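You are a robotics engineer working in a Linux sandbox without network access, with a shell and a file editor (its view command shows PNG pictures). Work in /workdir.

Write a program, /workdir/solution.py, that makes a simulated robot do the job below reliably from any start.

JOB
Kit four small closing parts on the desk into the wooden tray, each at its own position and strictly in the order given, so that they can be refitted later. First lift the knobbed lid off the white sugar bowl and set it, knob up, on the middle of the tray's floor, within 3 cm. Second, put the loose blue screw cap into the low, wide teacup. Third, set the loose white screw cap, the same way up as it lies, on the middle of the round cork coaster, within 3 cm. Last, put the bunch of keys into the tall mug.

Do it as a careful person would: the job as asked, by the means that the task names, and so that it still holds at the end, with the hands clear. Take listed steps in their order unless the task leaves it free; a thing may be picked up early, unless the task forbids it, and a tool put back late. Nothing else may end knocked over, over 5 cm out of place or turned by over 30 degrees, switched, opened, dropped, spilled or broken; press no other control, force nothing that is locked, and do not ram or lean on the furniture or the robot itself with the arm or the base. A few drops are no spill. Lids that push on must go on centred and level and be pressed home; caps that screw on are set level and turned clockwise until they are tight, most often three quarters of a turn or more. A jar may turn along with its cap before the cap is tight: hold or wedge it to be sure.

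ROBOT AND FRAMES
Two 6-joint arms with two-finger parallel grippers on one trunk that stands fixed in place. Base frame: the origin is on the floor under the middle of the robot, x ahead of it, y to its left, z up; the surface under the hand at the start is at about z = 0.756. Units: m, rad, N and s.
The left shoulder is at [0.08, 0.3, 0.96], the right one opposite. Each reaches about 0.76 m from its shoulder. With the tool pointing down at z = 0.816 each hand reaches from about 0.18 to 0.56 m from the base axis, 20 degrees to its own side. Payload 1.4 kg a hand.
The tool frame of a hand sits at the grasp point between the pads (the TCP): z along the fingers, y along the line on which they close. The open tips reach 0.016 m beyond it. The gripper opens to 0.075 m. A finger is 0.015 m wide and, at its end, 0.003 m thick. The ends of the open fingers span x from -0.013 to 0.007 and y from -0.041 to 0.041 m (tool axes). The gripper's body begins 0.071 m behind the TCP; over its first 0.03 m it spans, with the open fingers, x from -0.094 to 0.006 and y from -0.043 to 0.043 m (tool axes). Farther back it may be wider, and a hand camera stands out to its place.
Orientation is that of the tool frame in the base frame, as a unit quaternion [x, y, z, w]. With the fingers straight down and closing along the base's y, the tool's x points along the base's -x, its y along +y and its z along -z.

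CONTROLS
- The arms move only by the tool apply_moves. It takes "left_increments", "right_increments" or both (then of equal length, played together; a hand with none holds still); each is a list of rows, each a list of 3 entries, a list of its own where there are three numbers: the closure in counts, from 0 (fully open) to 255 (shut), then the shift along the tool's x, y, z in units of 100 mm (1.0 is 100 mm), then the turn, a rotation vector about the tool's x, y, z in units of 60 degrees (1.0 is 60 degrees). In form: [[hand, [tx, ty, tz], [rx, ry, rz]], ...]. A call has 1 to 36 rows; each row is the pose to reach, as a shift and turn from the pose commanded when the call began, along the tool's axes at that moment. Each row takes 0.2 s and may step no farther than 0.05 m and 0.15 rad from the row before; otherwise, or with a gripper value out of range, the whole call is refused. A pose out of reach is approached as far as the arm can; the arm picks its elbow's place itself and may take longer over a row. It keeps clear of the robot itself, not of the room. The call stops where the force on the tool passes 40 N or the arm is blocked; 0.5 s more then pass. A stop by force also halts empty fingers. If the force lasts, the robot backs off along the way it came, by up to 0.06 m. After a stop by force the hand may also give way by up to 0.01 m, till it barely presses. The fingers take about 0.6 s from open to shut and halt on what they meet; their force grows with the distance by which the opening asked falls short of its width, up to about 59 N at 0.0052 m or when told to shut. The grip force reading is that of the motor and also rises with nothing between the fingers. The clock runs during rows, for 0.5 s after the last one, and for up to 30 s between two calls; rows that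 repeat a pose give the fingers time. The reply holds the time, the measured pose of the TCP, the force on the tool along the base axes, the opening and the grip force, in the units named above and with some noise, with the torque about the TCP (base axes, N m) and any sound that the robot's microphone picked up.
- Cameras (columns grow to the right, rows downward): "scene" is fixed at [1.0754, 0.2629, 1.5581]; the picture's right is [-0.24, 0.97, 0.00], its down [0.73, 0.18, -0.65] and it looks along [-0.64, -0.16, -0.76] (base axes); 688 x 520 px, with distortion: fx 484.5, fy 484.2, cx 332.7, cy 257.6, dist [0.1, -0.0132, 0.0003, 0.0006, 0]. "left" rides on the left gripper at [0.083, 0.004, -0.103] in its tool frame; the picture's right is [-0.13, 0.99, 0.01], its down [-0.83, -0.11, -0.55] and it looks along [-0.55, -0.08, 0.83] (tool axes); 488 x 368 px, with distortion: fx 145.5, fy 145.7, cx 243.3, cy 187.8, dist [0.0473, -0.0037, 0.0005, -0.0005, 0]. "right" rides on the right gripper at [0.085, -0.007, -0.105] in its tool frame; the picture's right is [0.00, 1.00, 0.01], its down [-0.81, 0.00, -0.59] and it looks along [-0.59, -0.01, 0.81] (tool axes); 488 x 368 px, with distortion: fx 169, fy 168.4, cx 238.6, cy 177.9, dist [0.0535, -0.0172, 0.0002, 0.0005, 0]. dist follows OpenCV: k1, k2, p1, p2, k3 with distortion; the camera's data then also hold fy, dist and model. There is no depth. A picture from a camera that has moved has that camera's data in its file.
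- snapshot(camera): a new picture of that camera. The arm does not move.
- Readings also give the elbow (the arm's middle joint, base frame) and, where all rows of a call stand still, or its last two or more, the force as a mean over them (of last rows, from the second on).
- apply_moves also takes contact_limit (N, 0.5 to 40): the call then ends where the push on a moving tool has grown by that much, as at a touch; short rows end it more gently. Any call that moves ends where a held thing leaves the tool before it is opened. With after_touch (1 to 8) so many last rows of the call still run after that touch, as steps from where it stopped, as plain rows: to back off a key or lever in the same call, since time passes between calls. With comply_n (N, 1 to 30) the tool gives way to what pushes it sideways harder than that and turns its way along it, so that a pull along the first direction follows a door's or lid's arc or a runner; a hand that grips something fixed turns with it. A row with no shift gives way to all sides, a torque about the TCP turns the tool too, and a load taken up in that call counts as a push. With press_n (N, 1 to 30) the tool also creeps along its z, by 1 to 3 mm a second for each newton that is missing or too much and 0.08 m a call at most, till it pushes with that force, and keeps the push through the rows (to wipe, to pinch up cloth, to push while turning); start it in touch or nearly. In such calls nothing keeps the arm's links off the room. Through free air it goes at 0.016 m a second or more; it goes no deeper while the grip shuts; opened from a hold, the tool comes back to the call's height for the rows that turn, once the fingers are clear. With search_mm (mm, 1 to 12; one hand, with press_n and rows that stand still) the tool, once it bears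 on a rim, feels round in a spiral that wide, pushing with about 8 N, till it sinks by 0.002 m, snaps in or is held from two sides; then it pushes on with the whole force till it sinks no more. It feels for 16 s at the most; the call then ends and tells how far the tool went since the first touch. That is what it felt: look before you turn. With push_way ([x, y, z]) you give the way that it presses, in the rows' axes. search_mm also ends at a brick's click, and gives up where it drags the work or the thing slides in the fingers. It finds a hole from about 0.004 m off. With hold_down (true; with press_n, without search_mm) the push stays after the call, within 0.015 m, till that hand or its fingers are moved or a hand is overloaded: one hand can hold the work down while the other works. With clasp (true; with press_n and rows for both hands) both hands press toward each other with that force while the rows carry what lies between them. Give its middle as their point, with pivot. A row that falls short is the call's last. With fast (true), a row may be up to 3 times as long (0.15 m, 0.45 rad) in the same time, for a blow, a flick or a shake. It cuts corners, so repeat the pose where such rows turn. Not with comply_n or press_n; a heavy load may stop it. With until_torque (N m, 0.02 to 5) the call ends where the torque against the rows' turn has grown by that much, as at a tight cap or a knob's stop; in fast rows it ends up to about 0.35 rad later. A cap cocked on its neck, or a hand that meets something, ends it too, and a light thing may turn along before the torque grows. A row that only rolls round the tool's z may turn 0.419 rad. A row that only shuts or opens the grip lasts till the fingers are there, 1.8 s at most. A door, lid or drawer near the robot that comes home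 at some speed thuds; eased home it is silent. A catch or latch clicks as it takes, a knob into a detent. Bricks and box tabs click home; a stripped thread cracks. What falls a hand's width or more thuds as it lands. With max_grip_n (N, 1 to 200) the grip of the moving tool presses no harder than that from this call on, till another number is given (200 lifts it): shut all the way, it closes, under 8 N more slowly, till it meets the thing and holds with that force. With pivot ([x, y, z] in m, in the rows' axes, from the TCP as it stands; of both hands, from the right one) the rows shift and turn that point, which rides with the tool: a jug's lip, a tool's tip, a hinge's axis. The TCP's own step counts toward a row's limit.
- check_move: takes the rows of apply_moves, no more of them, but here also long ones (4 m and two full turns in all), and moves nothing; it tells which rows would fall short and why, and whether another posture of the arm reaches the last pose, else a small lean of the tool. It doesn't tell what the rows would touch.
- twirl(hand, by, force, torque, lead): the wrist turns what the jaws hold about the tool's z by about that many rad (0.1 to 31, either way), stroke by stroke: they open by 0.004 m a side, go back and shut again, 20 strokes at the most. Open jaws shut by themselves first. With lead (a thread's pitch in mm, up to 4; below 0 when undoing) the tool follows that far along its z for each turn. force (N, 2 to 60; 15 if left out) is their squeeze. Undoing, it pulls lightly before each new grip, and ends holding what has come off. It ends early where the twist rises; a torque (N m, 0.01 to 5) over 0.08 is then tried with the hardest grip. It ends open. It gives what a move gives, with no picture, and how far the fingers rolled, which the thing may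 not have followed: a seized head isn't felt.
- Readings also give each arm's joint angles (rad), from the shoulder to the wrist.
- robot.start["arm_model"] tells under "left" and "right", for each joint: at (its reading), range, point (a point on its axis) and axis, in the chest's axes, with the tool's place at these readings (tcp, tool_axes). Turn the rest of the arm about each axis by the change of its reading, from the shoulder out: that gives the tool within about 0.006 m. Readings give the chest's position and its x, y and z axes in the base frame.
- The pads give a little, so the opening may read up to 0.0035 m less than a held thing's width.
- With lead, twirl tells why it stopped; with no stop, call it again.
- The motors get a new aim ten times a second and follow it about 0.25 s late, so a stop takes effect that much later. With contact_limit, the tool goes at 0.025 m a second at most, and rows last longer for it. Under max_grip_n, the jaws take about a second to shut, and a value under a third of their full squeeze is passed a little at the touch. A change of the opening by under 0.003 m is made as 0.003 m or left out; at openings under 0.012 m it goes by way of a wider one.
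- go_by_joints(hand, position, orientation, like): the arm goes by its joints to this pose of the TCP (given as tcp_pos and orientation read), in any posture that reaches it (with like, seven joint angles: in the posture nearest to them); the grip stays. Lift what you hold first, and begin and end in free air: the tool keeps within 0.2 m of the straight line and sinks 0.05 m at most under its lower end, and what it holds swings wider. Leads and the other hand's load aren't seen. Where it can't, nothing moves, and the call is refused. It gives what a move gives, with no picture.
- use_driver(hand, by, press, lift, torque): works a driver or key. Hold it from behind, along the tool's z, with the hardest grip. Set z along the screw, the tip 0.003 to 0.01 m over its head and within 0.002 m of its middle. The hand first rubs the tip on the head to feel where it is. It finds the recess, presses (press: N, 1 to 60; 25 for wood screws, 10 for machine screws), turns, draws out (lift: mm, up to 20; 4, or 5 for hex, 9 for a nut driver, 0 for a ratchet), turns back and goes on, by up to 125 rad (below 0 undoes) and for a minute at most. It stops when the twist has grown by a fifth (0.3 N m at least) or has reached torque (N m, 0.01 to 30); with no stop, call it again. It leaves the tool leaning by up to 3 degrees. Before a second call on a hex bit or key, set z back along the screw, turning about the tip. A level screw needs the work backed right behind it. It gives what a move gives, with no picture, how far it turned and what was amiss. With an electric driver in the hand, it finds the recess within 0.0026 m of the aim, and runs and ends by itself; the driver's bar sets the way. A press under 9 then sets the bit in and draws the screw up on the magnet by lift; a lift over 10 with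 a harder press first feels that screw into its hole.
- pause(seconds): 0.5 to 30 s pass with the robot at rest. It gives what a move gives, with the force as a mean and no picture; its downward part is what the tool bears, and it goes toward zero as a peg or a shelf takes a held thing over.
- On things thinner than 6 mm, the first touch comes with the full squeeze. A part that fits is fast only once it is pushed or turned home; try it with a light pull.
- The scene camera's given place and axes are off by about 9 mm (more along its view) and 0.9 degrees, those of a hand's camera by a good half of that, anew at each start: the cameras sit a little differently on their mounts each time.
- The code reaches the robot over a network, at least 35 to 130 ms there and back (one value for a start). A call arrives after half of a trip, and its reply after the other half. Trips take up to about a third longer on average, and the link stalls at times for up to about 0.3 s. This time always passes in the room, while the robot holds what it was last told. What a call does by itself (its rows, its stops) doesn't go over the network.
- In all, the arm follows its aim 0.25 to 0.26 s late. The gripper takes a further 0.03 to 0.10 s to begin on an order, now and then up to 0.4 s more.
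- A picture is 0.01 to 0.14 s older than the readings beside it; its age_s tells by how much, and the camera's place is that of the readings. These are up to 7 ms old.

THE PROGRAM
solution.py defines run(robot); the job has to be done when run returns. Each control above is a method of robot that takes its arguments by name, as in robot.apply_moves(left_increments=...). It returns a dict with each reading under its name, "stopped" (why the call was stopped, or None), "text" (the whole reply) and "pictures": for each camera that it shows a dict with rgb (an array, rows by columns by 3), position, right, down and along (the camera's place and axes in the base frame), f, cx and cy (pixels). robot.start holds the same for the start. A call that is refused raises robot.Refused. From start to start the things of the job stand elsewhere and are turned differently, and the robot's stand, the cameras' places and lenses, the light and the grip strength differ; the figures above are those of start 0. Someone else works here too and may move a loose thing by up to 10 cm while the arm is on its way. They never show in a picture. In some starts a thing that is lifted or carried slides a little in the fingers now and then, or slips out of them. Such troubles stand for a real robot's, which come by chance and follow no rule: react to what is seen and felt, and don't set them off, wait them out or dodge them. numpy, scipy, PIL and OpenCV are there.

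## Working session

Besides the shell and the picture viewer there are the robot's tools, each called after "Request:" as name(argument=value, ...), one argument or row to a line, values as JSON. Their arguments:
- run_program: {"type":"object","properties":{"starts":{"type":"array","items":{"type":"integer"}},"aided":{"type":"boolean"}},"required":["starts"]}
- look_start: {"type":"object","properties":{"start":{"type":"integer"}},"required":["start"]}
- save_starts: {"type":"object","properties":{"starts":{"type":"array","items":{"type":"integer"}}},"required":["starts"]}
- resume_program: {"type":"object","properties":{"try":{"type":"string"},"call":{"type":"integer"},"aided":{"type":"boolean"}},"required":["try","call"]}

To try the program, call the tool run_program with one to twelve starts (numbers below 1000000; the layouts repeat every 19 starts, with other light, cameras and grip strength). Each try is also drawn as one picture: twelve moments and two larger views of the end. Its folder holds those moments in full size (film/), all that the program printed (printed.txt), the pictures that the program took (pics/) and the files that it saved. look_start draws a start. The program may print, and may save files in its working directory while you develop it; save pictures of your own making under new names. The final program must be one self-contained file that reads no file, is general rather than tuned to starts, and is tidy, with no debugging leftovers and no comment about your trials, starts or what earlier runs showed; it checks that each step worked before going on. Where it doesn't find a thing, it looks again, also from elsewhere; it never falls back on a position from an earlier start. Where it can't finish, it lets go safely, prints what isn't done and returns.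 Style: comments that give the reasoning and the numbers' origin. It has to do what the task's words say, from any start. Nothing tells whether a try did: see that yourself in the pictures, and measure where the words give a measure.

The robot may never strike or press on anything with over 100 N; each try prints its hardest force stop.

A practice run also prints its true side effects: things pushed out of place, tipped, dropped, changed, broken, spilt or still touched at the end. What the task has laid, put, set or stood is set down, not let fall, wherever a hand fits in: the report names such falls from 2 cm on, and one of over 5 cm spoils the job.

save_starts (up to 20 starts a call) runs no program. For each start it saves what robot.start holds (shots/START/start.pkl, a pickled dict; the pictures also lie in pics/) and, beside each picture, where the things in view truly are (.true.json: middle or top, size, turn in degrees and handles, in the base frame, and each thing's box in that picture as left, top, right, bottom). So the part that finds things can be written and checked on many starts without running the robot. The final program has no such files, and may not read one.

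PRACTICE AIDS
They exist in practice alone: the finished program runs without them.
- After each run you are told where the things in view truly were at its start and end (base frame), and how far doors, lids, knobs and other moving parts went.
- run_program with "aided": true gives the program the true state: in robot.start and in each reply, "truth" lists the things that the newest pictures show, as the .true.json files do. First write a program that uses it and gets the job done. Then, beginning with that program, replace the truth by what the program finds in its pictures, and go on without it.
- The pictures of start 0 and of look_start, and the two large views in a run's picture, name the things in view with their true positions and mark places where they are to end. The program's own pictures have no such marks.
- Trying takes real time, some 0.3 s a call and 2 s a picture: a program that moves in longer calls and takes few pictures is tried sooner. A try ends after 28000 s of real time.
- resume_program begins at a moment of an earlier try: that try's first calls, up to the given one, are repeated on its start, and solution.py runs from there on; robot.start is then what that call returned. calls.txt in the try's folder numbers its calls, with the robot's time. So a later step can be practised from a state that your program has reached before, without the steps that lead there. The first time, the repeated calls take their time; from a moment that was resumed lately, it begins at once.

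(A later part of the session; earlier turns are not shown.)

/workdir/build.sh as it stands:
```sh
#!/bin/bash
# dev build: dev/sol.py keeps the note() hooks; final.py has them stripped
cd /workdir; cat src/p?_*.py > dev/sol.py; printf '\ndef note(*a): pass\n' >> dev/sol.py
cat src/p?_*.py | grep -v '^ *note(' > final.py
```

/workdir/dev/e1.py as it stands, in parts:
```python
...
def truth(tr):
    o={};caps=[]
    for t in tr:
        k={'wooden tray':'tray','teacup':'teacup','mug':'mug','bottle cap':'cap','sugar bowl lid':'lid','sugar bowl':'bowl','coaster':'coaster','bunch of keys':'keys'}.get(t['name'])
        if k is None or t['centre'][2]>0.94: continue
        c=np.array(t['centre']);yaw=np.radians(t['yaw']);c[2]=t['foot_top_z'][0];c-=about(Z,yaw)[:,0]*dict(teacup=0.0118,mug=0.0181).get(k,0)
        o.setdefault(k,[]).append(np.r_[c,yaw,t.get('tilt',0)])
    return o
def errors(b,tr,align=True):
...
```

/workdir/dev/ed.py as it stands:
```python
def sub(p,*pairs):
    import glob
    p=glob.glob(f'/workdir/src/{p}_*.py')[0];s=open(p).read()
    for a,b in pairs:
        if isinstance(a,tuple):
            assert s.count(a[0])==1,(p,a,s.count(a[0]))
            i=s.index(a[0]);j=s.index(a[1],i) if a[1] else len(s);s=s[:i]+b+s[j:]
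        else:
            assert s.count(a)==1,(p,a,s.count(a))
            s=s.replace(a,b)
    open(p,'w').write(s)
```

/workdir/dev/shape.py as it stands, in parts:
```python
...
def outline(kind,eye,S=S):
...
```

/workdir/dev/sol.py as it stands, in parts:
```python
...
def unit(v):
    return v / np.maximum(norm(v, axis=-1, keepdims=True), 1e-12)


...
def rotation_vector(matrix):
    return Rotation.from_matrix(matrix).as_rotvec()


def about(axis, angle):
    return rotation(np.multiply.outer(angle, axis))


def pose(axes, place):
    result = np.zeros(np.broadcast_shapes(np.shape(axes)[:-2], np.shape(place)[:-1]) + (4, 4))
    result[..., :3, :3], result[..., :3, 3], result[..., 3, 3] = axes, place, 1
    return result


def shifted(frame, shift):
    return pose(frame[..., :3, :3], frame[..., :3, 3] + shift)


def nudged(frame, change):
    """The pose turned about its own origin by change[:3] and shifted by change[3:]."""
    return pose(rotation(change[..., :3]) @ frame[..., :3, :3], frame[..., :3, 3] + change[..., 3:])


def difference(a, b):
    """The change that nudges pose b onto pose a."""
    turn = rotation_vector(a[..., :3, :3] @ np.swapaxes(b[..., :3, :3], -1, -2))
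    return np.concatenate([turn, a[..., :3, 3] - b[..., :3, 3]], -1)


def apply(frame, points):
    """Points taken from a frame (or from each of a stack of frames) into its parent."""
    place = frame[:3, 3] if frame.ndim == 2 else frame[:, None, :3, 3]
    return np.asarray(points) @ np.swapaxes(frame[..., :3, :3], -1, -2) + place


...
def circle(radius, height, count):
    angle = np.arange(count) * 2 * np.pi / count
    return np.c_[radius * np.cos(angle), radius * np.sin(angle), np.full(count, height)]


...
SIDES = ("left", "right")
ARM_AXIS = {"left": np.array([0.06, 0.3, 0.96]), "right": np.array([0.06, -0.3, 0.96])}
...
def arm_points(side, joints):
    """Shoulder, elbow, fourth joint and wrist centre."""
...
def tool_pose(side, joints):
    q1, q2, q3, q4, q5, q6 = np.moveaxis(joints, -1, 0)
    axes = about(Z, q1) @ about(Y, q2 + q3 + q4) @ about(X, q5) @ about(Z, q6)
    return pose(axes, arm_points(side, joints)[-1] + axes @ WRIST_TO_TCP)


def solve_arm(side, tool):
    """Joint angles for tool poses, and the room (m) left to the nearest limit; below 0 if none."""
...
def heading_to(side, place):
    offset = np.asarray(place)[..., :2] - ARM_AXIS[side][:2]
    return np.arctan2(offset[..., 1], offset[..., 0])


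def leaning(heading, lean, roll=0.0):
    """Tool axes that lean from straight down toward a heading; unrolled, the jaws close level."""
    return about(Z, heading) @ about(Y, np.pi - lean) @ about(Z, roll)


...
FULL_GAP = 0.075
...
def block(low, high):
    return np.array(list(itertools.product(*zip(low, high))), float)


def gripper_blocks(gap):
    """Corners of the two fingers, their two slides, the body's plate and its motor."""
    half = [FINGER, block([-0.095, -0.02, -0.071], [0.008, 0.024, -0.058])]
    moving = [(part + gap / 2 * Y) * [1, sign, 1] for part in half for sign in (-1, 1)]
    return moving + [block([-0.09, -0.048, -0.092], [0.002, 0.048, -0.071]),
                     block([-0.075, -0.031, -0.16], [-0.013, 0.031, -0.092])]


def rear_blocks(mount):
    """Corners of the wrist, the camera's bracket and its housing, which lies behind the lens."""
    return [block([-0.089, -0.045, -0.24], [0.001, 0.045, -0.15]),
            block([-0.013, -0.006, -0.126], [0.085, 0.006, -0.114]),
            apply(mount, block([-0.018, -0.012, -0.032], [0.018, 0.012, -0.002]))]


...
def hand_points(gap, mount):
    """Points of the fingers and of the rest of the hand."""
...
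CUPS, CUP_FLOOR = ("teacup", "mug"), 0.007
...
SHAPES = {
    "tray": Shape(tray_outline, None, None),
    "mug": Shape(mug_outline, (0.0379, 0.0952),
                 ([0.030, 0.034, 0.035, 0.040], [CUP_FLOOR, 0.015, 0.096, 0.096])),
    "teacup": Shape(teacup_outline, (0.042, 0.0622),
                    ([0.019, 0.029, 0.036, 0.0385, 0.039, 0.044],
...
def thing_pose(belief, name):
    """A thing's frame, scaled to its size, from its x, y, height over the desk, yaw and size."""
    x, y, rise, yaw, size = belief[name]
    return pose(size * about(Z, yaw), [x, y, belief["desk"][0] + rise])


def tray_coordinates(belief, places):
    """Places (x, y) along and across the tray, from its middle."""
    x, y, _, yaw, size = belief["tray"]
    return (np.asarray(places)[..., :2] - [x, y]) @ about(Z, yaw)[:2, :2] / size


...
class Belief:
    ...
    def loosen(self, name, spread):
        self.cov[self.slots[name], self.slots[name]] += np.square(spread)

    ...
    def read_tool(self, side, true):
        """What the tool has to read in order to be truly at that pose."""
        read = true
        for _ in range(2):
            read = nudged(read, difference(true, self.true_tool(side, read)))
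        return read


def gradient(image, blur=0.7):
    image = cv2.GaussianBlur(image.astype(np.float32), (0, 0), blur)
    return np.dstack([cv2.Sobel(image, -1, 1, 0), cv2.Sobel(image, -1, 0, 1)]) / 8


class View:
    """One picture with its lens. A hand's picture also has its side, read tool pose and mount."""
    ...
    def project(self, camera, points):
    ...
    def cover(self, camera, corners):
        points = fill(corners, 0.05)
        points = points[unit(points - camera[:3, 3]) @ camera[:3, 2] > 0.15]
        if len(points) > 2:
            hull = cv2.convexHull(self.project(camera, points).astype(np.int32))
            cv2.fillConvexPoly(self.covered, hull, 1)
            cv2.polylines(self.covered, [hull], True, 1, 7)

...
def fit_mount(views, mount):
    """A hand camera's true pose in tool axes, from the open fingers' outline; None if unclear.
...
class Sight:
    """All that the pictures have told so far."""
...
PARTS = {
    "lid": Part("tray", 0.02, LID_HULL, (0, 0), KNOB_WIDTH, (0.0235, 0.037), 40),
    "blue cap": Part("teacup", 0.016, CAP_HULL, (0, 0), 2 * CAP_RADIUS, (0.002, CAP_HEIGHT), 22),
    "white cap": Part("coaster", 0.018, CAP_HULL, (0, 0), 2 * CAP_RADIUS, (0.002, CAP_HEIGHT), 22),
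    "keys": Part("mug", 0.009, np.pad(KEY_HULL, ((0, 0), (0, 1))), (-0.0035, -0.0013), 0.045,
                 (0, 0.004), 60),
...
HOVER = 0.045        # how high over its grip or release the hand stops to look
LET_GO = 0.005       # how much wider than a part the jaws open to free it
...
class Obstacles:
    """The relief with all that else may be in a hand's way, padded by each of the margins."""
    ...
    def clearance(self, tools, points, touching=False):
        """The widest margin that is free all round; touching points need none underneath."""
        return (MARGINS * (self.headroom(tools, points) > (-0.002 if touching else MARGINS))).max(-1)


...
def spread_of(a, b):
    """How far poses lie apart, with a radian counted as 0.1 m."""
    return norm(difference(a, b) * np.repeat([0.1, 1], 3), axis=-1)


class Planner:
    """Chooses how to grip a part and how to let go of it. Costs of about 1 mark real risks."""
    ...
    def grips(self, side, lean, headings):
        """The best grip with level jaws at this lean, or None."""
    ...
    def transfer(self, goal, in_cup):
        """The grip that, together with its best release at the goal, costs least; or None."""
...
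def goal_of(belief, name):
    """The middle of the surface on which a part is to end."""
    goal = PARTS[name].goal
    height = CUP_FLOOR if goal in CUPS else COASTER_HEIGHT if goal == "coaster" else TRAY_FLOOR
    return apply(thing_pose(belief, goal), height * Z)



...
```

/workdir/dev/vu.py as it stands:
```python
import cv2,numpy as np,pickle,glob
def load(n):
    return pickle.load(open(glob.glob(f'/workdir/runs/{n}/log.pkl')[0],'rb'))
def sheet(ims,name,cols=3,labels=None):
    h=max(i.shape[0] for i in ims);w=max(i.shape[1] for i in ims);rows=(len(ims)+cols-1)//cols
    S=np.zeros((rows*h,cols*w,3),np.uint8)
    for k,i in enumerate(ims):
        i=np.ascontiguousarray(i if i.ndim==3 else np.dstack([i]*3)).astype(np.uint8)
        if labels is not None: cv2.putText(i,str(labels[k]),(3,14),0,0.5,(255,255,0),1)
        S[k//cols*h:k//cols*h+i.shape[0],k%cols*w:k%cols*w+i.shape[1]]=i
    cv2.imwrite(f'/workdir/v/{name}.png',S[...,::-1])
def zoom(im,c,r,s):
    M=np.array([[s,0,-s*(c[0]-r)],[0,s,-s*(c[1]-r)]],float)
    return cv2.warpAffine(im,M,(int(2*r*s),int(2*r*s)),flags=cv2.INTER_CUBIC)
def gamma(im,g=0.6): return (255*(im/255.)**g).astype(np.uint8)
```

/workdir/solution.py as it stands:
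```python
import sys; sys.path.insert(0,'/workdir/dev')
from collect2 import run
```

```bash
cd /workdir; cat > src/p6_moving.py <<'E'
# -------------------------------------------------------------------------------------- moving

ROW_SHIFT, ROW_TURN = 0.03, 0.12   # a calm pace, well inside a row's limits of 0.05 and 0.15
ROWS_PER_CALL = 36


class Setback(Exception):
    """Something didn't go as planned; the step may be tried again."""


def in_rows(way):
    """Poses along a way (a function of fractions from 0 to 1), one for each row."""
    for count in itertools.count(1):
        poses = way(np.linspace(0, 1, count + 1)[:, None])
        steps = difference(poses[1:], poses[:-1])
        if norm(steps[:, :3], axis=1).max() <= ROW_TURN and norm(steps[:, 3:], axis=1).max() <= ROW_SHIFT:
            return list(poses[1:])


def straight_way(a, b):
    return in_rows(lambda part: nudged(a, part * difference(b, a)))


def joint_way(side, a, b):
    """The way on which all joints turn evenly; it never leaves their ranges."""
    start, end = solve_arm(side, a)[0], solve_arm(side, b)[0]
    return in_rows(lambda part: tool_pose(side, start + part * (end - start)))


def lowest_clear_way(side, start, end, is_clear):
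    """Up, across and down again, no higher than needed: what slips then falls least far."""
    for rise in np.arange(0, 0.2, 0.015):
        level = min(start[2, 3], end[2, 3]) + rise
        stops = [start] + [shifted(p, max(level - p[2, 3], 0) * Z) for p in (start, end)] + [end]
        legs = [(a, b) for a, b in zip(stops, stops[1:]) if spread_of(a, b) > 0] or [(start, end)]
        way = np.array([start] + [p for a, b in legs for p in joint_way(side, a, b)])
        if is_clear(np.concatenate([way[1:], nudged(way[:-1], difference(way[1:], way[:-1]) / 2)])):
            break
    return list(way[1:])


class Arm:
    """One arm; poses are as it reads them."""

    def __init__(self, robot, side):
        self.robot, self.side, self.reply = robot, side, robot.start
        self.commanded = self.read   # rows count from here, not from where the arm has got to
        self.lead = np.zeros(6)      # how far the command has to run ahead, against friction
        self.opening = FULL_GAP
        self.given_mount = self.mount = inv(self.read) @ View(robot.start["pictures"][side]).given
        self.calibrated = False

    @property
    def read(self):
        return pose(Rotation.from_quat(self.reply[self.side + "_orientation"]).as_matrix(),
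                    self.reply[self.side + "_tcp_pos"])

    @property
    def gap(self):
        return self.reply[self.side + "_finger_gap"]

    def follow(self, poses, **options):
        counts = round(255 * (1 - self.opening / FULL_GAP))
        poses = straight_way(self.commanded, poses[0]) + poses[1:]
        for first in range(0, len(poses), ROWS_PER_CALL):
            part = np.array(poses[first:first + ROWS_PER_CALL])
            rows = [[counts, (step[:3, 3] / 0.1).tolist(), (rotation_vector(step[:3, :3]) / (np.pi / 3)).tolist()]
                    for step in inv(self.commanded) @ part]
            self.reply = self.robot.apply_moves(**{self.side + "_increments": rows}, **options)
            self.commanded = self.read if self.reply["stopped"] else part[-1]
            note("move", self, len(rows))
            if self.reply["stopped"]:
                self.lead[:] = 0
                raise Setback(f"the {self.side} arm was stopped: {self.reply['stopped']}")

    def travel(self, way):
        self.lead[:] = 0
        self.follow(way)

    def set_jaws(self, opening, rest_rows=1, **options):
        self.opening = min(opening, FULL_GAP)
        self.follow([self.commanded] * (1 + rest_rows), **options)

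    def home_in(self, target, tries=1):
        """Go straight to a pose and make up for what friction holds back; gives the miss left."""
        for _ in range(tries):
            self.follow([nudged(target, self.lead)])
            miss = difference(target, self.read)
            if norm(miss[3:]) < 0.0012 and norm(miss[:3]) < 0.015:
                break
            # Friction accounts for about 0.006; the cap keeps a blocked hand's push to some newtons.
            self.lead = np.clip(self.lead + miss, -LEAD_LIMIT, LEAD_LIMIT)
        return miss[3:]

    def lower_to(self, target):
        """Come down on a pose in shrinking stages, so that the last ones need no correction."""
        height = self.read[2, 3] - target[2, 3]
        for stage, tries in ((height, 3), (0.04, 2), (0.022, 3), (0.011, 2), (0.005, 1), (0, 2)):
            if stage <= height:
                miss = self.home_in(shifted(target, stage * Z), tries)
                note("stage", stage, miss)
                if miss[2] < -0.007:
                    break
        return self.read[2, 3] - target[2, 3]

    def rise(self, height):
        """Straight up, as far as the joints allow."""
        way = [shifted(self.commanded, h * Z) for h in np.arange(0.008, height + 0.008, 0.008)]
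        self.follow([self.commanded] + [p for p in way if solve_arm(self.side, p)[1] > -0.005])

    def blocks(self, belief):
        """Corners of the hand's and the links' blocks, as they truly stand."""
        tool = belief.true_tool(self.side, self.read)
        joints = arm_points(self.side, solve_arm(self.side, tool)[0])
        aside = unit(np.cross(Z, joints[0] - ARM_AXIS[self.side]))
        links = [a + block([0, -1, -1], [1, 1, 1]) @ [b - a, 0.04 * aside, 0.04 * unit(np.cross(b - a, aside))]
                 for a, b in zip(joints, joints[1:])]
        return links + [apply(tool, part) for part in gripper_blocks(self.gap) + rear_blocks(self.mount)]


E
sed -i 's/^ROWS_PER_CALL = 36/&\nLEAD_LIMIT = np.repeat([0.05, 0.012], 3)/' src/p6_moving.py
cat > src/p7_job.py <<'E'
# ------------------------------------------------------------------------------------- the job

ATTEMPTS = 6
WELL_PLACED = 0.026   # the task's 0.03, less what the pictures may be off
STEPS = {"lid": "the lid on the middle of the tray", "blue cap": "the blue cap into the teacup",
         "white cap": "the white cap on the coaster", "keys": "the keys into the mug"}

Load = namedtuple("Load", "name arm held gap")


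class Job:
    def __init__(self, robot):
        self.robot = robot
        self.arms = {side: Arm(robot, side) for side in SIDES}
        self.sight = Sight()
        self.load = None        # the part that is in a hand
        self.dropped_in = set()  # parts let go of inside their cups, where they hardly show
        self.done = []

    @property
    def belief(self):
        return self.sight.belief

    # --- looking

    def snap(self, arm=None):
        camera = arm.side if arm else "scene"
        view = View(self.robot.snapshot(camera=camera)["pictures"][camera])
        if arm:
            view.side, view.tool = arm.side, view.given @ inv(arm.given_mount)
        return view

    def take_in(self, view, wanted):
        """Blank out the robot and its load in a view, and pass the rest to the sight."""
        if view.side:
            view.mount = self.arms[view.side].mount
        camera = view.camera(self.belief)
        for side, arm in self.arms.items():
            tool = self.belief.true_tool(side, view.tool if side == view.side else arm.read)
            blocks = ([apply(tool, part) for part in gripper_blocks(arm.gap)] if side == view.side
                      else arm.blocks(self.belief))
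            if self.load and self.load.arm is arm:
                hull = PARTS[self.load.name].hull
                blocks.append(apply(tool @ self.load.held, block(hull.min(0), hull.max(0) + 0.006 * Z)))
            for corners in blocks:
                view.cover(camera, corners)
        note("before", self, view, wanted)
        seen = self.sight.take_in(view, set(wanted))
        note("view", self, view, wanted, seen)
        return seen

    def look(self, arm, wanted):
        """The hand's own picture comes last, since it best tells where things are from the hand."""
        return self.take_in(self.snap(), wanted) | self.take_in(self.snap(arm), wanted)

    def look_down_on(self, arm, place, height, roll=0.0):
        """Bring a hand's camera over a place, or as near as the arm reaches."""
        heading = heading_to(arm.side, place)
        out = np.clip(norm(place[:2] - ARM_AXIS[arm.side][:2]), 0.3, 0.56)
        tcp = ARM_AXIS[arm.side] * [1, 1, 0] + about(Z, heading) @ [out, 0, self.belief["desk"][0] + height]
        tools = pose(leaning(heading, np.radians(np.arange(5, 61, 5)), roll), tcp)
        self.travel(arm, tools[np.minimum(solve_arm(arm.side, tools)[1], 0.015).argmax()])

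    def calibrate(self, arm):
        """Three views of the tray at different rolls give the camera's seat and the joints' errors."""
        middle = self.belief["tray"][:2]
        place = middle + 0.16 * unit(ARM_AXIS[arm.side][:2] - middle)
        arm.set_jaws(FULL_GAP)
        views = []
        for roll in np.radians([-55, 55, 0, -30, 30]):
            self.look_down_on(arm, place, 0.2, roll)
            views.append(self.snap(arm))
            if len(views) >= 3 and (mount := fit_mount(views, arm.given_mount)) is not None:
                arm.mount = mount
                break
        else:
            self.belief.loosen(arm.side + " seat", [0.005] * 6)
        note("mount", arm)
        for view in views:
            self.take_in(view, ())
        arm.calibrated = True

    def search(self, names):
        """Look for things by the scene camera, then from over each half of the tray and of the
        desk before it, until all have shown. Gives those that haven't."""
        everything = set(SHAPES) - self.dropped_in | set(names)
        missing = set(names) - self.take_in(self.snap(), everything)
        if "tray" not in self.belief.found:
            raise Setback("the tray isn't in sight")
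        front = np.sign(tray_coordinates(self.belief, (0, 0))[1])
        spots = [apply(thing_pose(self.belief, "tray"), [along, front * across, 0])
                 for across, along in ((0.22, 0), (0.22, -0.2), (0.22, 0.2), (0, 0.13), (0, -0.13))]
        for spot in spots:
            if missing:
                arm = self.nearest_arm(spot)
                self.make_ready(arm)
                arm.set_jaws(FULL_GAP)
                self.look_down_on(arm, spot, 0.14)
                missing -= self.take_in(self.snap(arm), missing)
        return missing

    # --- moving about

    def nearest_arm(self, place):
        return self.arms[min(SIDES, key=lambda side: norm(place[:2] - ARM_AXIS[side][:2]))]

    def true_tool(self, arm):
        return self.belief.true_tool(arm.side, arm.read)

    def travel(self, arm, tool):
        points = np.vstack(hand_points(max(arm.gap, arm.opening), arm.mount))
        if self.load and self.load.arm is arm:
            points = np.vstack([points, apply(self.load.held, PARTS[self.load.name].hull)])
        obstacles = Obstacles(self.belief)
        # Where an end of the way is tight itself, the way can be no roomier.
        need = max(obstacles.clearance(np.array([self.true_tool(arm), tool]), points).min(), 0.006)

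        def is_clear(poses):
            return obstacles.clearance(self.belief.true_tool(arm.side, poses), points).min() >= need

        arm.travel(lowest_clear_way(arm.side, arm.read, self.belief.read_tool(arm.side, tool), is_clear))

    def park(self, arm):
        """Draw the hand back, high over the desk and out of the scene camera's way."""
        rest = pose(leaning(0, np.radians(15)), ARM_AXIS[arm.side] + [0.22, 0, 0.06])
        if spread_of(arm.read, rest) > 0.03:
            up = shifted(arm.read, max(self.belief["desk"][0] + 0.2 - arm.read[2, 3], 0) * Z)
            arm.travel(joint_way(arm.side, arm.read, up) + joint_way(arm.side, up, rest))

    def make_ready(self, arm):
        for other in self.arms.values():
            if other is not arm:
                self.park(other)
        if not arm.calibrated:
            self.calibrate(arm)

    # --- handling the parts

    def hover_over(self, name):
        """Bring a hand over the part until its picture confirms the planned grip."""
        goal = PARTS[name].goal
        for _ in range(5):
            grip = Planner(self.belief, name, self.arms).transfer(goal_of(self.belief, name), goal in CUPS)
            note("grip", name, grip)
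            if grip is None:
                raise Setback(f"no hand can take the {name} to the {goal}")
            arm = self.arms[grip.side]
            self.make_ready(arm)
            planned_for = thing_pose(self.belief, name)
            arm.opening = grip.gap
            self.travel(arm, shifted(grip.tool, HOVER * Z))
            if name not in self.look(arm, {name}):
                raise Setback(f"the {name} went out of sight")
            now = thing_pose(self.belief, name)
            if abs(apply(now, PARTS[name].hull) - apply(planned_for, PARTS[name].hull)).max() < 0.012:
                if grip := Planner(self.belief, name, self.arms).renew(grip):
                    return grip
        raise Setback(f"the {name} didn't stay in place")

    def pick_up(self, name):
        grip, part = self.hover_over(name), PARTS[name]
        arm, tool = self.arms[grip.side], grip.tool
        if name == "keys":
            # They are so flat that the tips have to touch the desk, first on the side of the key
            # that lies undermost.
            thin_side = thing_pose(self.belief, name)[:3, 1] * (1 if self.sight.keys_mirrored else -1)
            tool = nudged(tool, np.r_[0.03 * np.cross(Z, thin_side), -0.002 * Z])
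        arm.opening = grip.gap
        if arm.lower_to(self.belief.read_tool(arm.side, tool)) > 0.007:
            raise Setback(f"the fingers met something over the {name}")
        note("down", self, arm, name)
        arm.set_jaws(0, 3, max_grip_n=part.force)
        if not 0.6 * part.width - 0.0035 < arm.gap < part.width + 0.007:
            raise Setback(f"the fingers missed the {name}")
        held = inv(self.true_tool(arm)) @ thing_pose(self.belief, name)
        held[1, 3] -= apply(held, [*part.grip, np.mean(part.band)])[1]   # the jaws centre it
        self.load = Load(name, arm, held, arm.gap)
        self.belief.found.discard(name)
        arm.rise(HOVER)
        self.check_load()

    def check_load(self):
        if self.load.arm.gap < 0.4 * self.load.gap:
            raise Setback(f"the {self.load.name} slipped out")

    def put_down(self):
        name, arm, held, _ = self.load
        goal = PARTS[name].goal
        seen_from = None
        for _ in range(5):
            place = goal_of(self.belief, name)
            release = Planner(self.belief, name, self.arms).release(arm.side, held, place, goal in CUPS)
            note("release", name, release)
            if release is None:
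                raise Setback(f"the {goal} is out of the {arm.side} hand's reach")
            hover = shifted(release.tool, release.hover * Z)
            if seen_from is not None and spread_of(hover, seen_from) < 0.025:
                return self.let_go(release, goal in CUPS)
            self.travel(arm, hover)
            self.check_load()
            seen_from = hover if goal in self.look(arm, {goal}) else None
            if seen_from is None:
                self.park(arm)
                if goal not in self.look(arm, {goal}):
                    raise Setback(f"the {goal} went out of sight")
        raise Setback(f"the {goal} didn't stay in place")

    def let_go(self, release, in_cup):
        name, arm, _, _ = self.load
        # On a flat goal, aim a little low: the soft arm then sets the part down with a light touch.
        target = shifted(release.tool, 0 if in_cup else -0.001 * Z)
        short = arm.lower_to(self.belief.read_tool(arm.side, target))
        self.check_load()
        if short > 0.015:
            raise Setback(f"the {name} met something on the way down")
        note("down", self, arm, name)
        arm.set_jaws(arm.gap + 0.002 + LET_GO, 3)
        self.load = None
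        if in_cup:
            self.dropped_in.add(name)
        note("down", self, arm, name)
        arm.rise(release.hover)

    def recover(self):
        """After a setback: free the fingers unless they still hold their part, and back off."""
        if self.load and self.load.arm.gap < 0.4 * self.load.gap:
            self.load = None
        for arm in self.arms.values():
            if arm.opening == 0 and not self.load:
                arm.set_jaws(arm.gap + 0.012)
            if arm.read[2, 3] < self.belief["desk"][0] + 0.15:
                arm.rise(HOVER)

    def is_in_place(self, name):
        """Whether, with the hands drawn back, the pictures show this step done."""
        for arm in self.arms.values():
            self.park(arm)
        goal = PARTS[name].goal
        if name in self.dropped_in:
            if name not in self.take_in(self.snap(), {name, goal}):
                return True
        elif missing := self.search({name, goal}):
            raise Setback(f"the {' and the '.join(missing)} can't be found")
        off = norm(self.belief[name][:2] - self.belief[goal][:2])
        note("off", name, off)
        if goal not in CUPS:
            return off < WELL_PLACED
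        if off < SHAPES[goal].rim[0]:
            self.belief.found.discard(name)
            self.dropped_in.add(name)
            return True
        self.dropped_in.discard(name)
        return False

    def do_step(self, name):
        for _ in range(ATTEMPTS):
            try:
                if not self.load:
                    if self.is_in_place(name):
                        return True
                    self.pick_up(name)
                self.put_down()
            except Setback as setback:
                print(f"Setback: {setback}.")
                self.recover()
        return False


def run(robot):
    job = Job(robot)
    for name in STEPS:
        if not job.do_step(name):
            break
        job.done.append(name)
    for arm in job.arms.values():
        job.park(arm)
    undone = [text for name, text in STEPS.items() if name not in job.done]
    print("Not done: " + "; ".join(undone) + "." if undone else "All four parts are kitted.")
E
cd dev; python3 - <<'E'
from ed import sub
sub('p5',
('''    def release(self, side''','''    def renew(self, grip):
        """The same grip on the part as it is now believed to lie, or None if it no longer fits."""
        jaws = grip.held[1, :3]
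        heading = self.belief[self.name][3] + np.arctan2(-jaws[0], jaws[1])
        return self.grips(grip.side, level_lean(grip.held), np.array([heading]))

    def release(self, side'''),
('        level_lean = np.arctan2(-held[0, 2], -held[2, 2])\n',''),
('else level_lean + np','else level_lean(held) + np'),
('def cheapest','''def level_lean(held):
    """The lean at which a part that sits at this pose in the tool is level."""
    return np.arctan2(-held[0, 2], -held[2, 2])


def cheapest'''),
('np.where(fall < 2, fall ** 2, np.inf)','np.where(in_cup | (fall < 2.5), fall ** 2, np.inf)'))
sub('p4',
('''        if result is None:
            return set()
''','''        if result is None:
            if view.side is None:
                return set()
            result = self.belief, set()   # the arm's readings alone place a hand's camera
'''))
E
cat > hooks.py <<'E'
"""Development logging for sol.note."""
import sol,pickle,time,copy,numpy as np,cv2,os
from sol import *
def overlay(b,view,scale=2):
    im=cv2.resize(view.rgb,None,fx=scale,fy=scale,interpolation=cv2.INTER_CUBIC);cam=view.camera(b)
    cs,_=cv2.findContours(cv2.resize(view.covered,None,fx=scale,fy=scale),cv2.RETR_LIST,cv2.CHAIN_APPROX_SIMPLE);cv2.drawContours(im,cs,-1,(120,0,120),1)
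    for n in b.found:
        F=thing_pose(b,n)
        P=np.vstack([e[0] for e in SHAPES[n].outline(apply(inv(F),cam[:3,3]))]) if SHAPES[n].outline else circle(.05,.006,24) if n=='coaster' else PARTS['keys'].hull
        for p in view.project(cam,apply(F,P)): cv2.circle(im,tuple(((p+.5)*scale-.5).round().astype(int).tolist()),1,(0,255,0),-1)
    return im
def install(robot):
    F=open('log.txt','w');t0=time.time();count=[0];os.makedirs('views',exist_ok=True);truth=[robot.start.get('truth')]
    def P(*a): print(f'{time.time()-t0:4.0f}',*a,file=F,flush=True)
    mm=lambda v:(np.asarray(v)*1000).round(1).tolist()
    ang=lambda T:f'lean {np.degrees(np.arccos(np.clip(-T[2,2],-1,1))):.0f} head {np.degrees(np.arctan2(-T[0,1],T[1,1])):.0f} at {mm(T[:3,3])}'
    def note(k,*a):
        if k=='move':
            arm=a[0];r=arm.reply;truth[0]=r.get('truth')
            extra={k:v for k,v in r.items() if not k.startswith(('left','right','chest')) and k not in('text','pictures','truth','time_s') and v}
            P('   mv',arm.side[0],a[1],f"t{r['time_s']}",'at',mm(arm.read[:3,3]),'lag',mm(difference(arm.commanded,arm.read)),'gap',arm.gap,'F',r[arm.side+'_contact_force'],extra or '')
        elif k=='stage': P('  stage',mm(a[0]),mm(a[1]))
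        elif k=='before':
            job,view,wanted=a;count[0]+=1;v=copy.copy(view);v.gradients=None;v.rgb=cv2.imencode('.png',view.rgb)[1];v.covered=cv2.imencode('.png',view.covered)[1]
            pickle.dump((job.sight,v,wanted,truth[0]),open(f'views/{count[0]:02d}.pkl','wb'))
        elif k=='view':
            job,view,wanted,seen=a;b=job.belief
            P('VIEW',count[0],view.side or 'scene','miss',set(wanted)-seen or '','seen',''.join(sorted(n[:2]+' ' for n in seen)),'desk',mm(b['desk']),{n:mm(b[n][:3]) for n in wanted if n in seen} if len(wanted)<3 else '',('J',np.degrees(b[view.side+' joints']).round(1).tolist(),'play',mm(b[view.side+' play'])) if view.side else '')
        elif k=='mount': P('MOUNT',a[0].side,mm(difference(a[0].mount,a[0].given_mount)))
        elif k=='grip': g=a[1];P('GRIP',a[0],g and (g.side,round(float(g.cost),2),ang(g.tool),mm(g.gap)))
        elif k=='release': g=a[1];P('RELEASE',a[0],g and (round(float(g.cost),2),ang(g.tool),mm(g.hover)))
        elif k=='down':
            job,arm,name=a;P('DOWN',name,ang(job.true_tool(arm)),'desk',mm(job.belief['desk']))
            if os.path.exists('/workdir/dev/SNAP'):
                v=job.snap(arm);v.mount=arm.mount;cv2.imwrite(f'views/{count[0]:02d}_{time.time()-t0:03.0f}.jpg',v.rgb[...,::-1])
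        elif k=='round': 
            if a[0]: P('  round',{n:(round(float(v[0]),2),mm(v[1][:3])) for n,v in a[0].items()})
        else: P(' ',k,*a)
    sol.note=note
def run(robot):
    install(robot);sol.run(robot)
def load_view(run,k):
    import glob
    s,v,w,tr=pickle.load(open(glob.glob(f'/workdir/runs/{run}/views/{k:02d}.pkl')[-1],'rb'))
    v.rgb=cv2.imdecode(v.rgb,-1);v.covered=cv2.imdecode(v.covered,-1);v.gradients=[gradient(v.rgb[...,1]),gradient(v.rgb[...,2])]
    return s,v,w,tr
E
touch SNAP; cd ..; ./build.sh; printf "import sys\nsys.path.insert(0,'/workdir/dev')\nfrom hooks import run\n" > solution.py; df -h /workdir | tail -1; python3 -c "import final"
```

```text
/dev/vda        252G  2.1G   80G   3% /
```

Request:
run_program(
  starts=[0],
  aided=true,
)

```text
start 0: the program ran to its end; ended at 157 s after 122 calls; force stops 0; side effects: bottle table/cap is still touched; picture: runs/007_start0/film.png
truly, at the start (base frame, m): sugar bowl lid middle [0.479, 0.268, 0.832], turned 44.0 degrees; wooden tray middle [0.593, 0.041, 0.787], turned -132.0 degrees; bottle cap middle [0.34, 0.068, 0.763], turned 143.0 degrees; teacup middle [0.477, -0.043, 0.796], turned 138.0 degrees; bottle cap middle [0.573, 0.34, 0.763], turned 136.0 degrees; coaster middle [0.634, 0.192, 0.768], turned 138.0 degrees; bunch of keys middle [0.362, 0.151, 0.759], turned 9.0 degrees; mug middle [0.718, 0.103, 0.812], turned 138.0 degrees; sugar bowl middle [0.479, 0.268, 0.788], turned 150.0 degrees; used glass middle [0.499, -0.287, 0.806], turned 170.0 degrees; crumpled tissue middle [0.409, -0.382, 0.767]; crumpled tissue middle [0.427, -0.183, 0.769]; leftover water bottle middle [0.544, -0.415, 0.862], turned -120.0 degrees; bottle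 cap middle [0.544, -0.415, 0.965], turned -120.0 degrees; crumpled tissue middle [0.232, -0.417, 0.767]; empty drink can middle [0.673, -0.431, 0.818], turned -94.0 degrees
truly, at the end (base frame, m): sugar bowl lid middle [0.594, 0.04, 0.783], turned 24.0 degrees; wooden tray middle [0.593, 0.041, 0.787], turned -132.0 degrees; bottle cap middle [0.485, -0.051, 0.779], turned 113.0 degrees; teacup middle [0.477, -0.044, 0.796], turned 136.0 degrees; bottle cap middle [0.284, 0.3, 1.008], turned 171.0 degrees; coaster middle [0.634, 0.192, 0.768], turned 138.0 degrees; bunch of keys middle [0.398, 0.188, 0.759], turned 4.0 degrees; mug middle [0.718, 0.103, 0.812], turned 138.0 degrees; crumpled tissue middle [0.232, -0.417, 0.767]; bottle cap middle [0.544, -0.415, 0.965], turned -120.0 degrees; crumpled tissue middle [0.409, -0.382, 0.767]; sugar bowl middle [0.478, 0.27, 0.788], turned 152.0 degrees; crumpled tissue middle [0.427, -0.183, 0.769]; used glass middle [0.499, -0.287, 0.806], turned 170.0 degrees; leftover water bottle middle [0.544, -0.415, 0.862], turned -120.0 degrees; crumpled tissue middle [0.267, -0.602, 0.767]
truly, parts that move: desk left drawer slides from 0 (shut) to 350 (open) mm: 0 at the start, 0 to 0 on the way, 0 at the end
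Setback: the coaster is out of the left hand's reach.
Setback: the coaster is out of the left hand's reach.
Setback: the coaster is out of the left hand's reach.
Setback: the coaster is out of the left hand's reach.
Setback: the coaster is out of the left hand's reach.
Setback: the coaster is out of the left hand's reach.
Not done: the white cap on the coaster; the keys into the mug.
```

```bash
cd /workdir; grep -v ' mv ' runs/007_start0/log.txt | cut -c1-220 | head -100
```

```text
   6   round {'mug': (0.72, [741.7, 93.5, 8.8]), 'teacup': (0.75, [495.9, -47.5, 8.8]), 'lid': (0.75, [490.5, 271.0, 58.0]), 'blue cap': (0.72, [351.2, 71.2, -0.0]), 'white cap': (0.73, [584.4, 342.5, 0.0])}
   6   round {'lid': (0.75, [490.5, 271.0, 58.0]), 'white cap': (0.73, [584.4, 342.5, 0.0]), 'blue cap': (0.72, [351.2, 71.2, -0.0]), 'mug': (0.72, [741.7, 93.5, 8.8])}
   7   round {'white cap': (0.73, [584.4, 342.5, 0.0]), 'blue cap': (0.72, [351.2, 71.2, -0.0]), 'mug': (0.72, [741.7, 93.5, 8.8])}
   7   round {'blue cap': (0.72, [351.2, 71.2, -0.0]), 'mug': (0.72, [741.7, 93.5, 8.8])}
   7   round {'mug': (0.72, [741.7, 93.5, 8.8])}
   8   coaster 0.67925644 [0.64498501 0.19332613]
  10   keys 0.78693825 [array([0.37298501, 0.15332613]), np.float64(0.20943951023931956), False]
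  10 VIEW 1 scene miss  seen bl bo co ke li mu te tr wh  desk [756.3]  
  10   off lid 0.25443774646100636
  12 GRIP lid ('left', 0.79, 'lean 36 head -6 at [485.2, 271.5, 851.0]', 33.0)
  27 MOUNT left [10.4, 0.3, -8.4, -1.0, 1.4, -4.6]
  28 VIEW 2 left miss  seen bl bo li te tr  desk [754.8] {} ('J', [0.1, -0.1, -0.1, -1.8, 1.0, 1.0], 'play', [-0.3, -0.1, -0.1, 0.0, 0.1, 0.0])
  28 VIEW 3 left miss  seen bl mu te tr  desk [754.2] {} ('J', [0.2, -0.1, -0.1, -1.7, 1.4, 1.3], 'play', [-0.9, 1.0, -0.2, 0.1, -0.4, -0.4])
  28 VIEW 4 left miss  seen bl bo li te tr wh  desk [753.9] {} ('J', [0.1, -0.0, -0.1, -1.7, 1.4, 1.2], 'play', [-0.1, -0.2, -3.3, 0.1, -0.8, -0.1])
  31 VIEW 5 scene miss  seen bl bo li mu te tr wh  desk [753.9] {'lid': [486.9, 266.4, 58.3]} 
  32 VIEW 6 left miss  seen bo li mu te tr wh  desk [752.9] {'lid': [486.0, 267.6, 58.6]} ('J', [0.2, -0.2, 0.2, -1.5, 1.6, 1.3], 'play', [-0.8, 0.1, -2.2, -0.6, -0.8, -0.2])
  34   stage 44.5 [0.0, 1.1, 0.8]
  35   stage 40.0 [-3.3, 0.9, -3.5]
  36   stage 22.0 [-0.7, -0.0, -0.5]
  37   stage 11.0 [0.2, -0.0, 0.2]
  37   stage 5.0 [-0.4, 0.5, -0.1]
  38   stage 0 [-1.0, 0.2, -0.3]
  38 DOWN lid lean 36 head -6 at [482.7, 267.9, 848.7] desk [752.9]
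  43 RELEASE lid (0.38, 'lean 36 head -26 at [596.9, 40.2, 798.7]', 45.0)
  47 VIEW 7 scene miss  seen bo mu tr wh  desk [752.9] {'tray': [600.0, 38.7, -0.1]} 
  48 VIEW 8 left miss  seen mu te tr  desk [753.7] {'tray': [599.0, 39.6, -0.1]} ('J', [0.4, -0.3, -0.0, -1.1, 1.8, 1.7], 'play', [0.9, 0.1, 0.1, 0.8, 0.6, -0.3])
  48 RELEASE lid (0.13, 'lean 36 head -26 at [595.9, 41.2, 799.5]', 45.0)
  50   stage 47.3 [0.5, 0.3, -0.8]
  52   stage 40.0 [1.0, 0.6, 2.5]
  55   stage 22.0 [0.4, -0.2, 0.2]
  57   stage 11.0 [-0.8, -0.2, 0.8]
  58   stage 5.0 [-1.0, -0.1, -1.3]
  60   stage 0 [-0.8, 1.1, -0.8]
  60 DOWN lid lean 36 head -26 at [596.6, 40.1, 799.3] desk [753.7]
  63 DOWN lid lean 37 head -26 at [597.0, 40.5, 799.9] desk [753.7]
  69   round {'lid': (0.79, [599.9, 38.9, 8.8])}
  70   coaster 0.671083 [0.64104564 0.18970889]
  70   keys 0.78659225 [array([0.36798501, 0.15132613]), np.float64(0.20943951023931956), False]
  70 VIEW 9 scene miss  seen bl bo co ke li mu te tr wh  desk [753.8]  
  70   off lid 0.001166840452677191
  72   coaster 0.67935324 [0.64105722 0.18972856]
  72   keys 0.7800405 [array([0.36798501, 0.15132613]), np.float64(0.20943951023931956), False]
  72 VIEW 10 scene miss  seen bl bo co ke li mu te tr wh  desk [753.8]  
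  72   off blue cap 0.18841056752897217
  82 GRIP blue cap ('right', 0.9, 'lean 28 head 42 at [341.8, 65.8, 768.9]', 49.9)
  97 MOUNT right [6.9, -3.0, -1.7, 5.2, -1.7, -8.2]
  98 VIEW 11 right miss  seen bl bo li mu te tr wh  desk [754.0] {} ('J', [-0.0, -0.2, -0.1, -2.1, -0.8, 0.3], 'play', [0.3, -0.3, 0.0, -0.1, -0.1, 0.0])
  98 VIEW 12 right miss  seen bo li mu te tr wh  desk [754.6] {} ('J', [0.0, -0.3, -0.1, -2.1, -0.6, 0.2], 'play', [-0.5, -1.1, 2.1, -0.3, 0.6, 0.2])
  98 VIEW 13 right miss  seen bl bo li mu te tr wh  desk [754.7] {} ('J', [-0.0, -0.3, -0.1, -2.1, -0.6, 0.1], 'play', [0.8, -0.1, -3.0, 0.5, -0.7, -0.1])
 101 VIEW 14 scene miss  seen bl bo li mu te tr wh  desk [754.7] {'blue cap': [347.1, 69.6, -0.0]} 
 102 VIEW 15 right miss  seen bl bo li mu tr  desk [754.7] {'blue cap': [346.0, 69.8, 0.0]} ('J', [-0.1, -0.5, 0.0, -1.7, -0.9, 0.1], 'play', [-2.4, 1.5, 0.1, 0.6, -0.8, -0.6])
 104   stage 46.4 [0.0, 0.7, -0.8]
 105   stage 40.0 [-0.2, -0.8, 1.2]
 107   stage 22.0 [0.1, 1.6, 2.8]
 109   stage 11.0 [0.0, 0.9, 0.8]
 109   stage 5.0 [-0.1, 0.6, -0.6]
 111   stage 0 [-0.4, 0.3, -2.6]
 111 DOWN blue cap lean 28 head 42 at [343.3, 66.7, 772.4] desk [754.7]
 117 RELEASE blue cap (0.45, 'lean 20 head 30 at [491.1, -50.6, 794.3]', 70.6)
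 122 VIEW 16 scene miss  seen bo li mu te tr wh  desk [754.8] {'teacup': [491.2, -50.4, 8.7]} 
 123 VIEW 17 right miss  seen bo te tr wh  desk [754.7] {'teacup': [491.7, -50.5, 8.7]} ('J', [-0.1, -0.4, 0.0, -1.8, -1.0, -0.1], 'play', [-0.1, -1.1, 0.1, 0.1, -0.7, 0.1])
 124 RELEASE blue cap (0.42, 'lean 20 head 15 at [491.6, -50.6, 794.2]', 70.6)
 127 VIEW 18 scene miss  seen bo li mu te tr wh  desk [754.7] {'teacup': [491.7, -50.5, 8.7]} 
 128 VIEW 19 right miss  seen bo li te tr wh  desk [754.5] {'teacup': [492.1, -50.4, 8.7]} ('J', [-0.2, -0.4, 0.0, -1.9, -1.0, -0.2], 'play', [0.5, -0.5, -1.4, 0.3, -1.1, 0.1])
 129 RELEASE blue cap (0.21, 'lean 20 head 15 at [492.0, -50.4, 794.0]', 70.6)
 132   stage 75.2 [-1.3, -0.9, -0.8]
 135   stage 40.0 [1.2, -0.5, 2.6]
 139   stage 22.0 [1.7, 1.2, 2.6]
 142   stage 11.0 [0.0, 0.4, -0.6]
 144   stage 5.0 [0.6, 0.4, 2.2]
 147   stage 0 [-0.2, -0.9, -1.5]
 147 DOWN blue cap lean 20 head 15 at [492.1, -49.5, 795.5] desk [754.5]
 150 DOWN blue cap lean 20 head 15 at [492.1, -49.8, 795.4] desk [754.5]
 159 VIEW 20 scene miss {'blue cap'} seen bo li mu te tr wh  desk [754.5] {'teacup': [492.3, -50.7, 8.7]} 
 160   coaster 0.70456535 [0.64253812 0.19105842]
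 160   keys 0.7892065 [array([0.40498501, 0.18932613]), np.float64(0.10471975511965978), False]
 160 VIEW 21 scene miss  seen bo co ke li mu te tr wh  desk [754.5]  
 160   off white cap 0.16221709434221426
 162 GRIP white cap ('left', 0.83, 'lean 32 head -36 at [578.2, 344.0, 769.6]', 50.2)
 168 VIEW 22 scene miss  seen bo li mu te tr wh  desk [754.5] {'white cap': [581.8, 341.4, -0.0]} 
 168 VIEW 23 left miss  seen bo li te tr wh  desk [753.5] {'white cap': [580.9, 342.2, -0.1]} ('J', [0.5, -0.4, 0.2, -0.9, 1.8, 1.7], 'play', [-2.4, 0.4, 0.0, 0.2, -0.6, 1.7])
 171   stage 53.3 [-0.3, -0.3, 0.5]
 172   stage 40.0 [0.6, 1.2, 1.1]
 173   stage 22.0 [-0.2, 1.1, 0.2]
 174   stage 11.0 [0.1, 0.0, -0.8]
 175   stage 5.0 [0.5, 0.3, -0.5]
 176   stage 0 [0.6, -0.2, -2.1]
 176 DOWN white cap lean 32 head -36 at [576.9, 344.9, 770.8] desk [753.5]
 183 RELEASE white cap (0.42, 'lean 32 head 4 at [638.4, 190.7, 785.9]', 45.0)
 189   coaster 0.36276618 [0.64217217 0.19509787]
 189 VIEW 24 scene miss {'coaster'} seen bo li mu te tr  desk [753.5] {} 
 190   coaster 0.19391997 [0.64000872 0.19313993]
 190 VIEW 25 left miss {'coaster'} seen li mu tr  desk [753.7] {} ('J', [0.5, -0.5, 0.2, -0.9, 1.8, 1.6], 'play', [-0.7, -0.8, 0.5, 0.6, 0.0, 0.4])
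 198   coaster 0.6426193 [0.64202878 0.191073  ]
 198 VIEW 26 scene miss  seen bo co li mu te tr  desk [753.7] {'coaster': [642.0, 191.1, 8.8]} 
 199   coaster 0.6227452 [ 0.43393073 -0.20885977]
 199 VIEW 27 left miss  seen bo co li te tr  desk [753.8] {'coaster': [433.9, -208.9, 0.0]} ('J', [0.5, -0.5, 0.2, -0.9, 1.8, 1.6], 'play', [-0.3, 0.1, -0.6, -0.1, 0.1, 0.1])
 199 RELEASE white cap None
 199 RELEASE white cap None
 199 RELEASE white cap None
```

```bash
cd /workdir/dev; cat > sv.py <<'E'
# sv.py run k k k ... : overlays of stored views (after taking them in); 'd' = the down snapshots
import sys,glob
from hooks import *
from vu import *
run=sys.argv[1];ims=[];L=[]
for k in sys.argv[2:]:
    if k[0]=='d':
        for f in sorted(glob.glob(f'/workdir/runs/{run}/views/{k[1:]}*.jpg')): ims.append(gamma(cv2.imread(f)[...,::-1],0.75));L.append(f[-10:])
    else:
        s,v,w,tr=load_view(run,int(k));sol.note=lambda *a:print(k,a[0],a[1] if a[0]!='round' else {n:round(x[0],2) for n,x in a[1].items()});print(k,s.take_in(v,set(w)));ims.append(overlay(s.belief,v,1.5 if v.side else 1.1));L.append(k)
sheet(ims,'a',3 if len(ims)>4 else 2,L)
E
python3 sv.py 007_start0 d
```

```text
(no output)
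```

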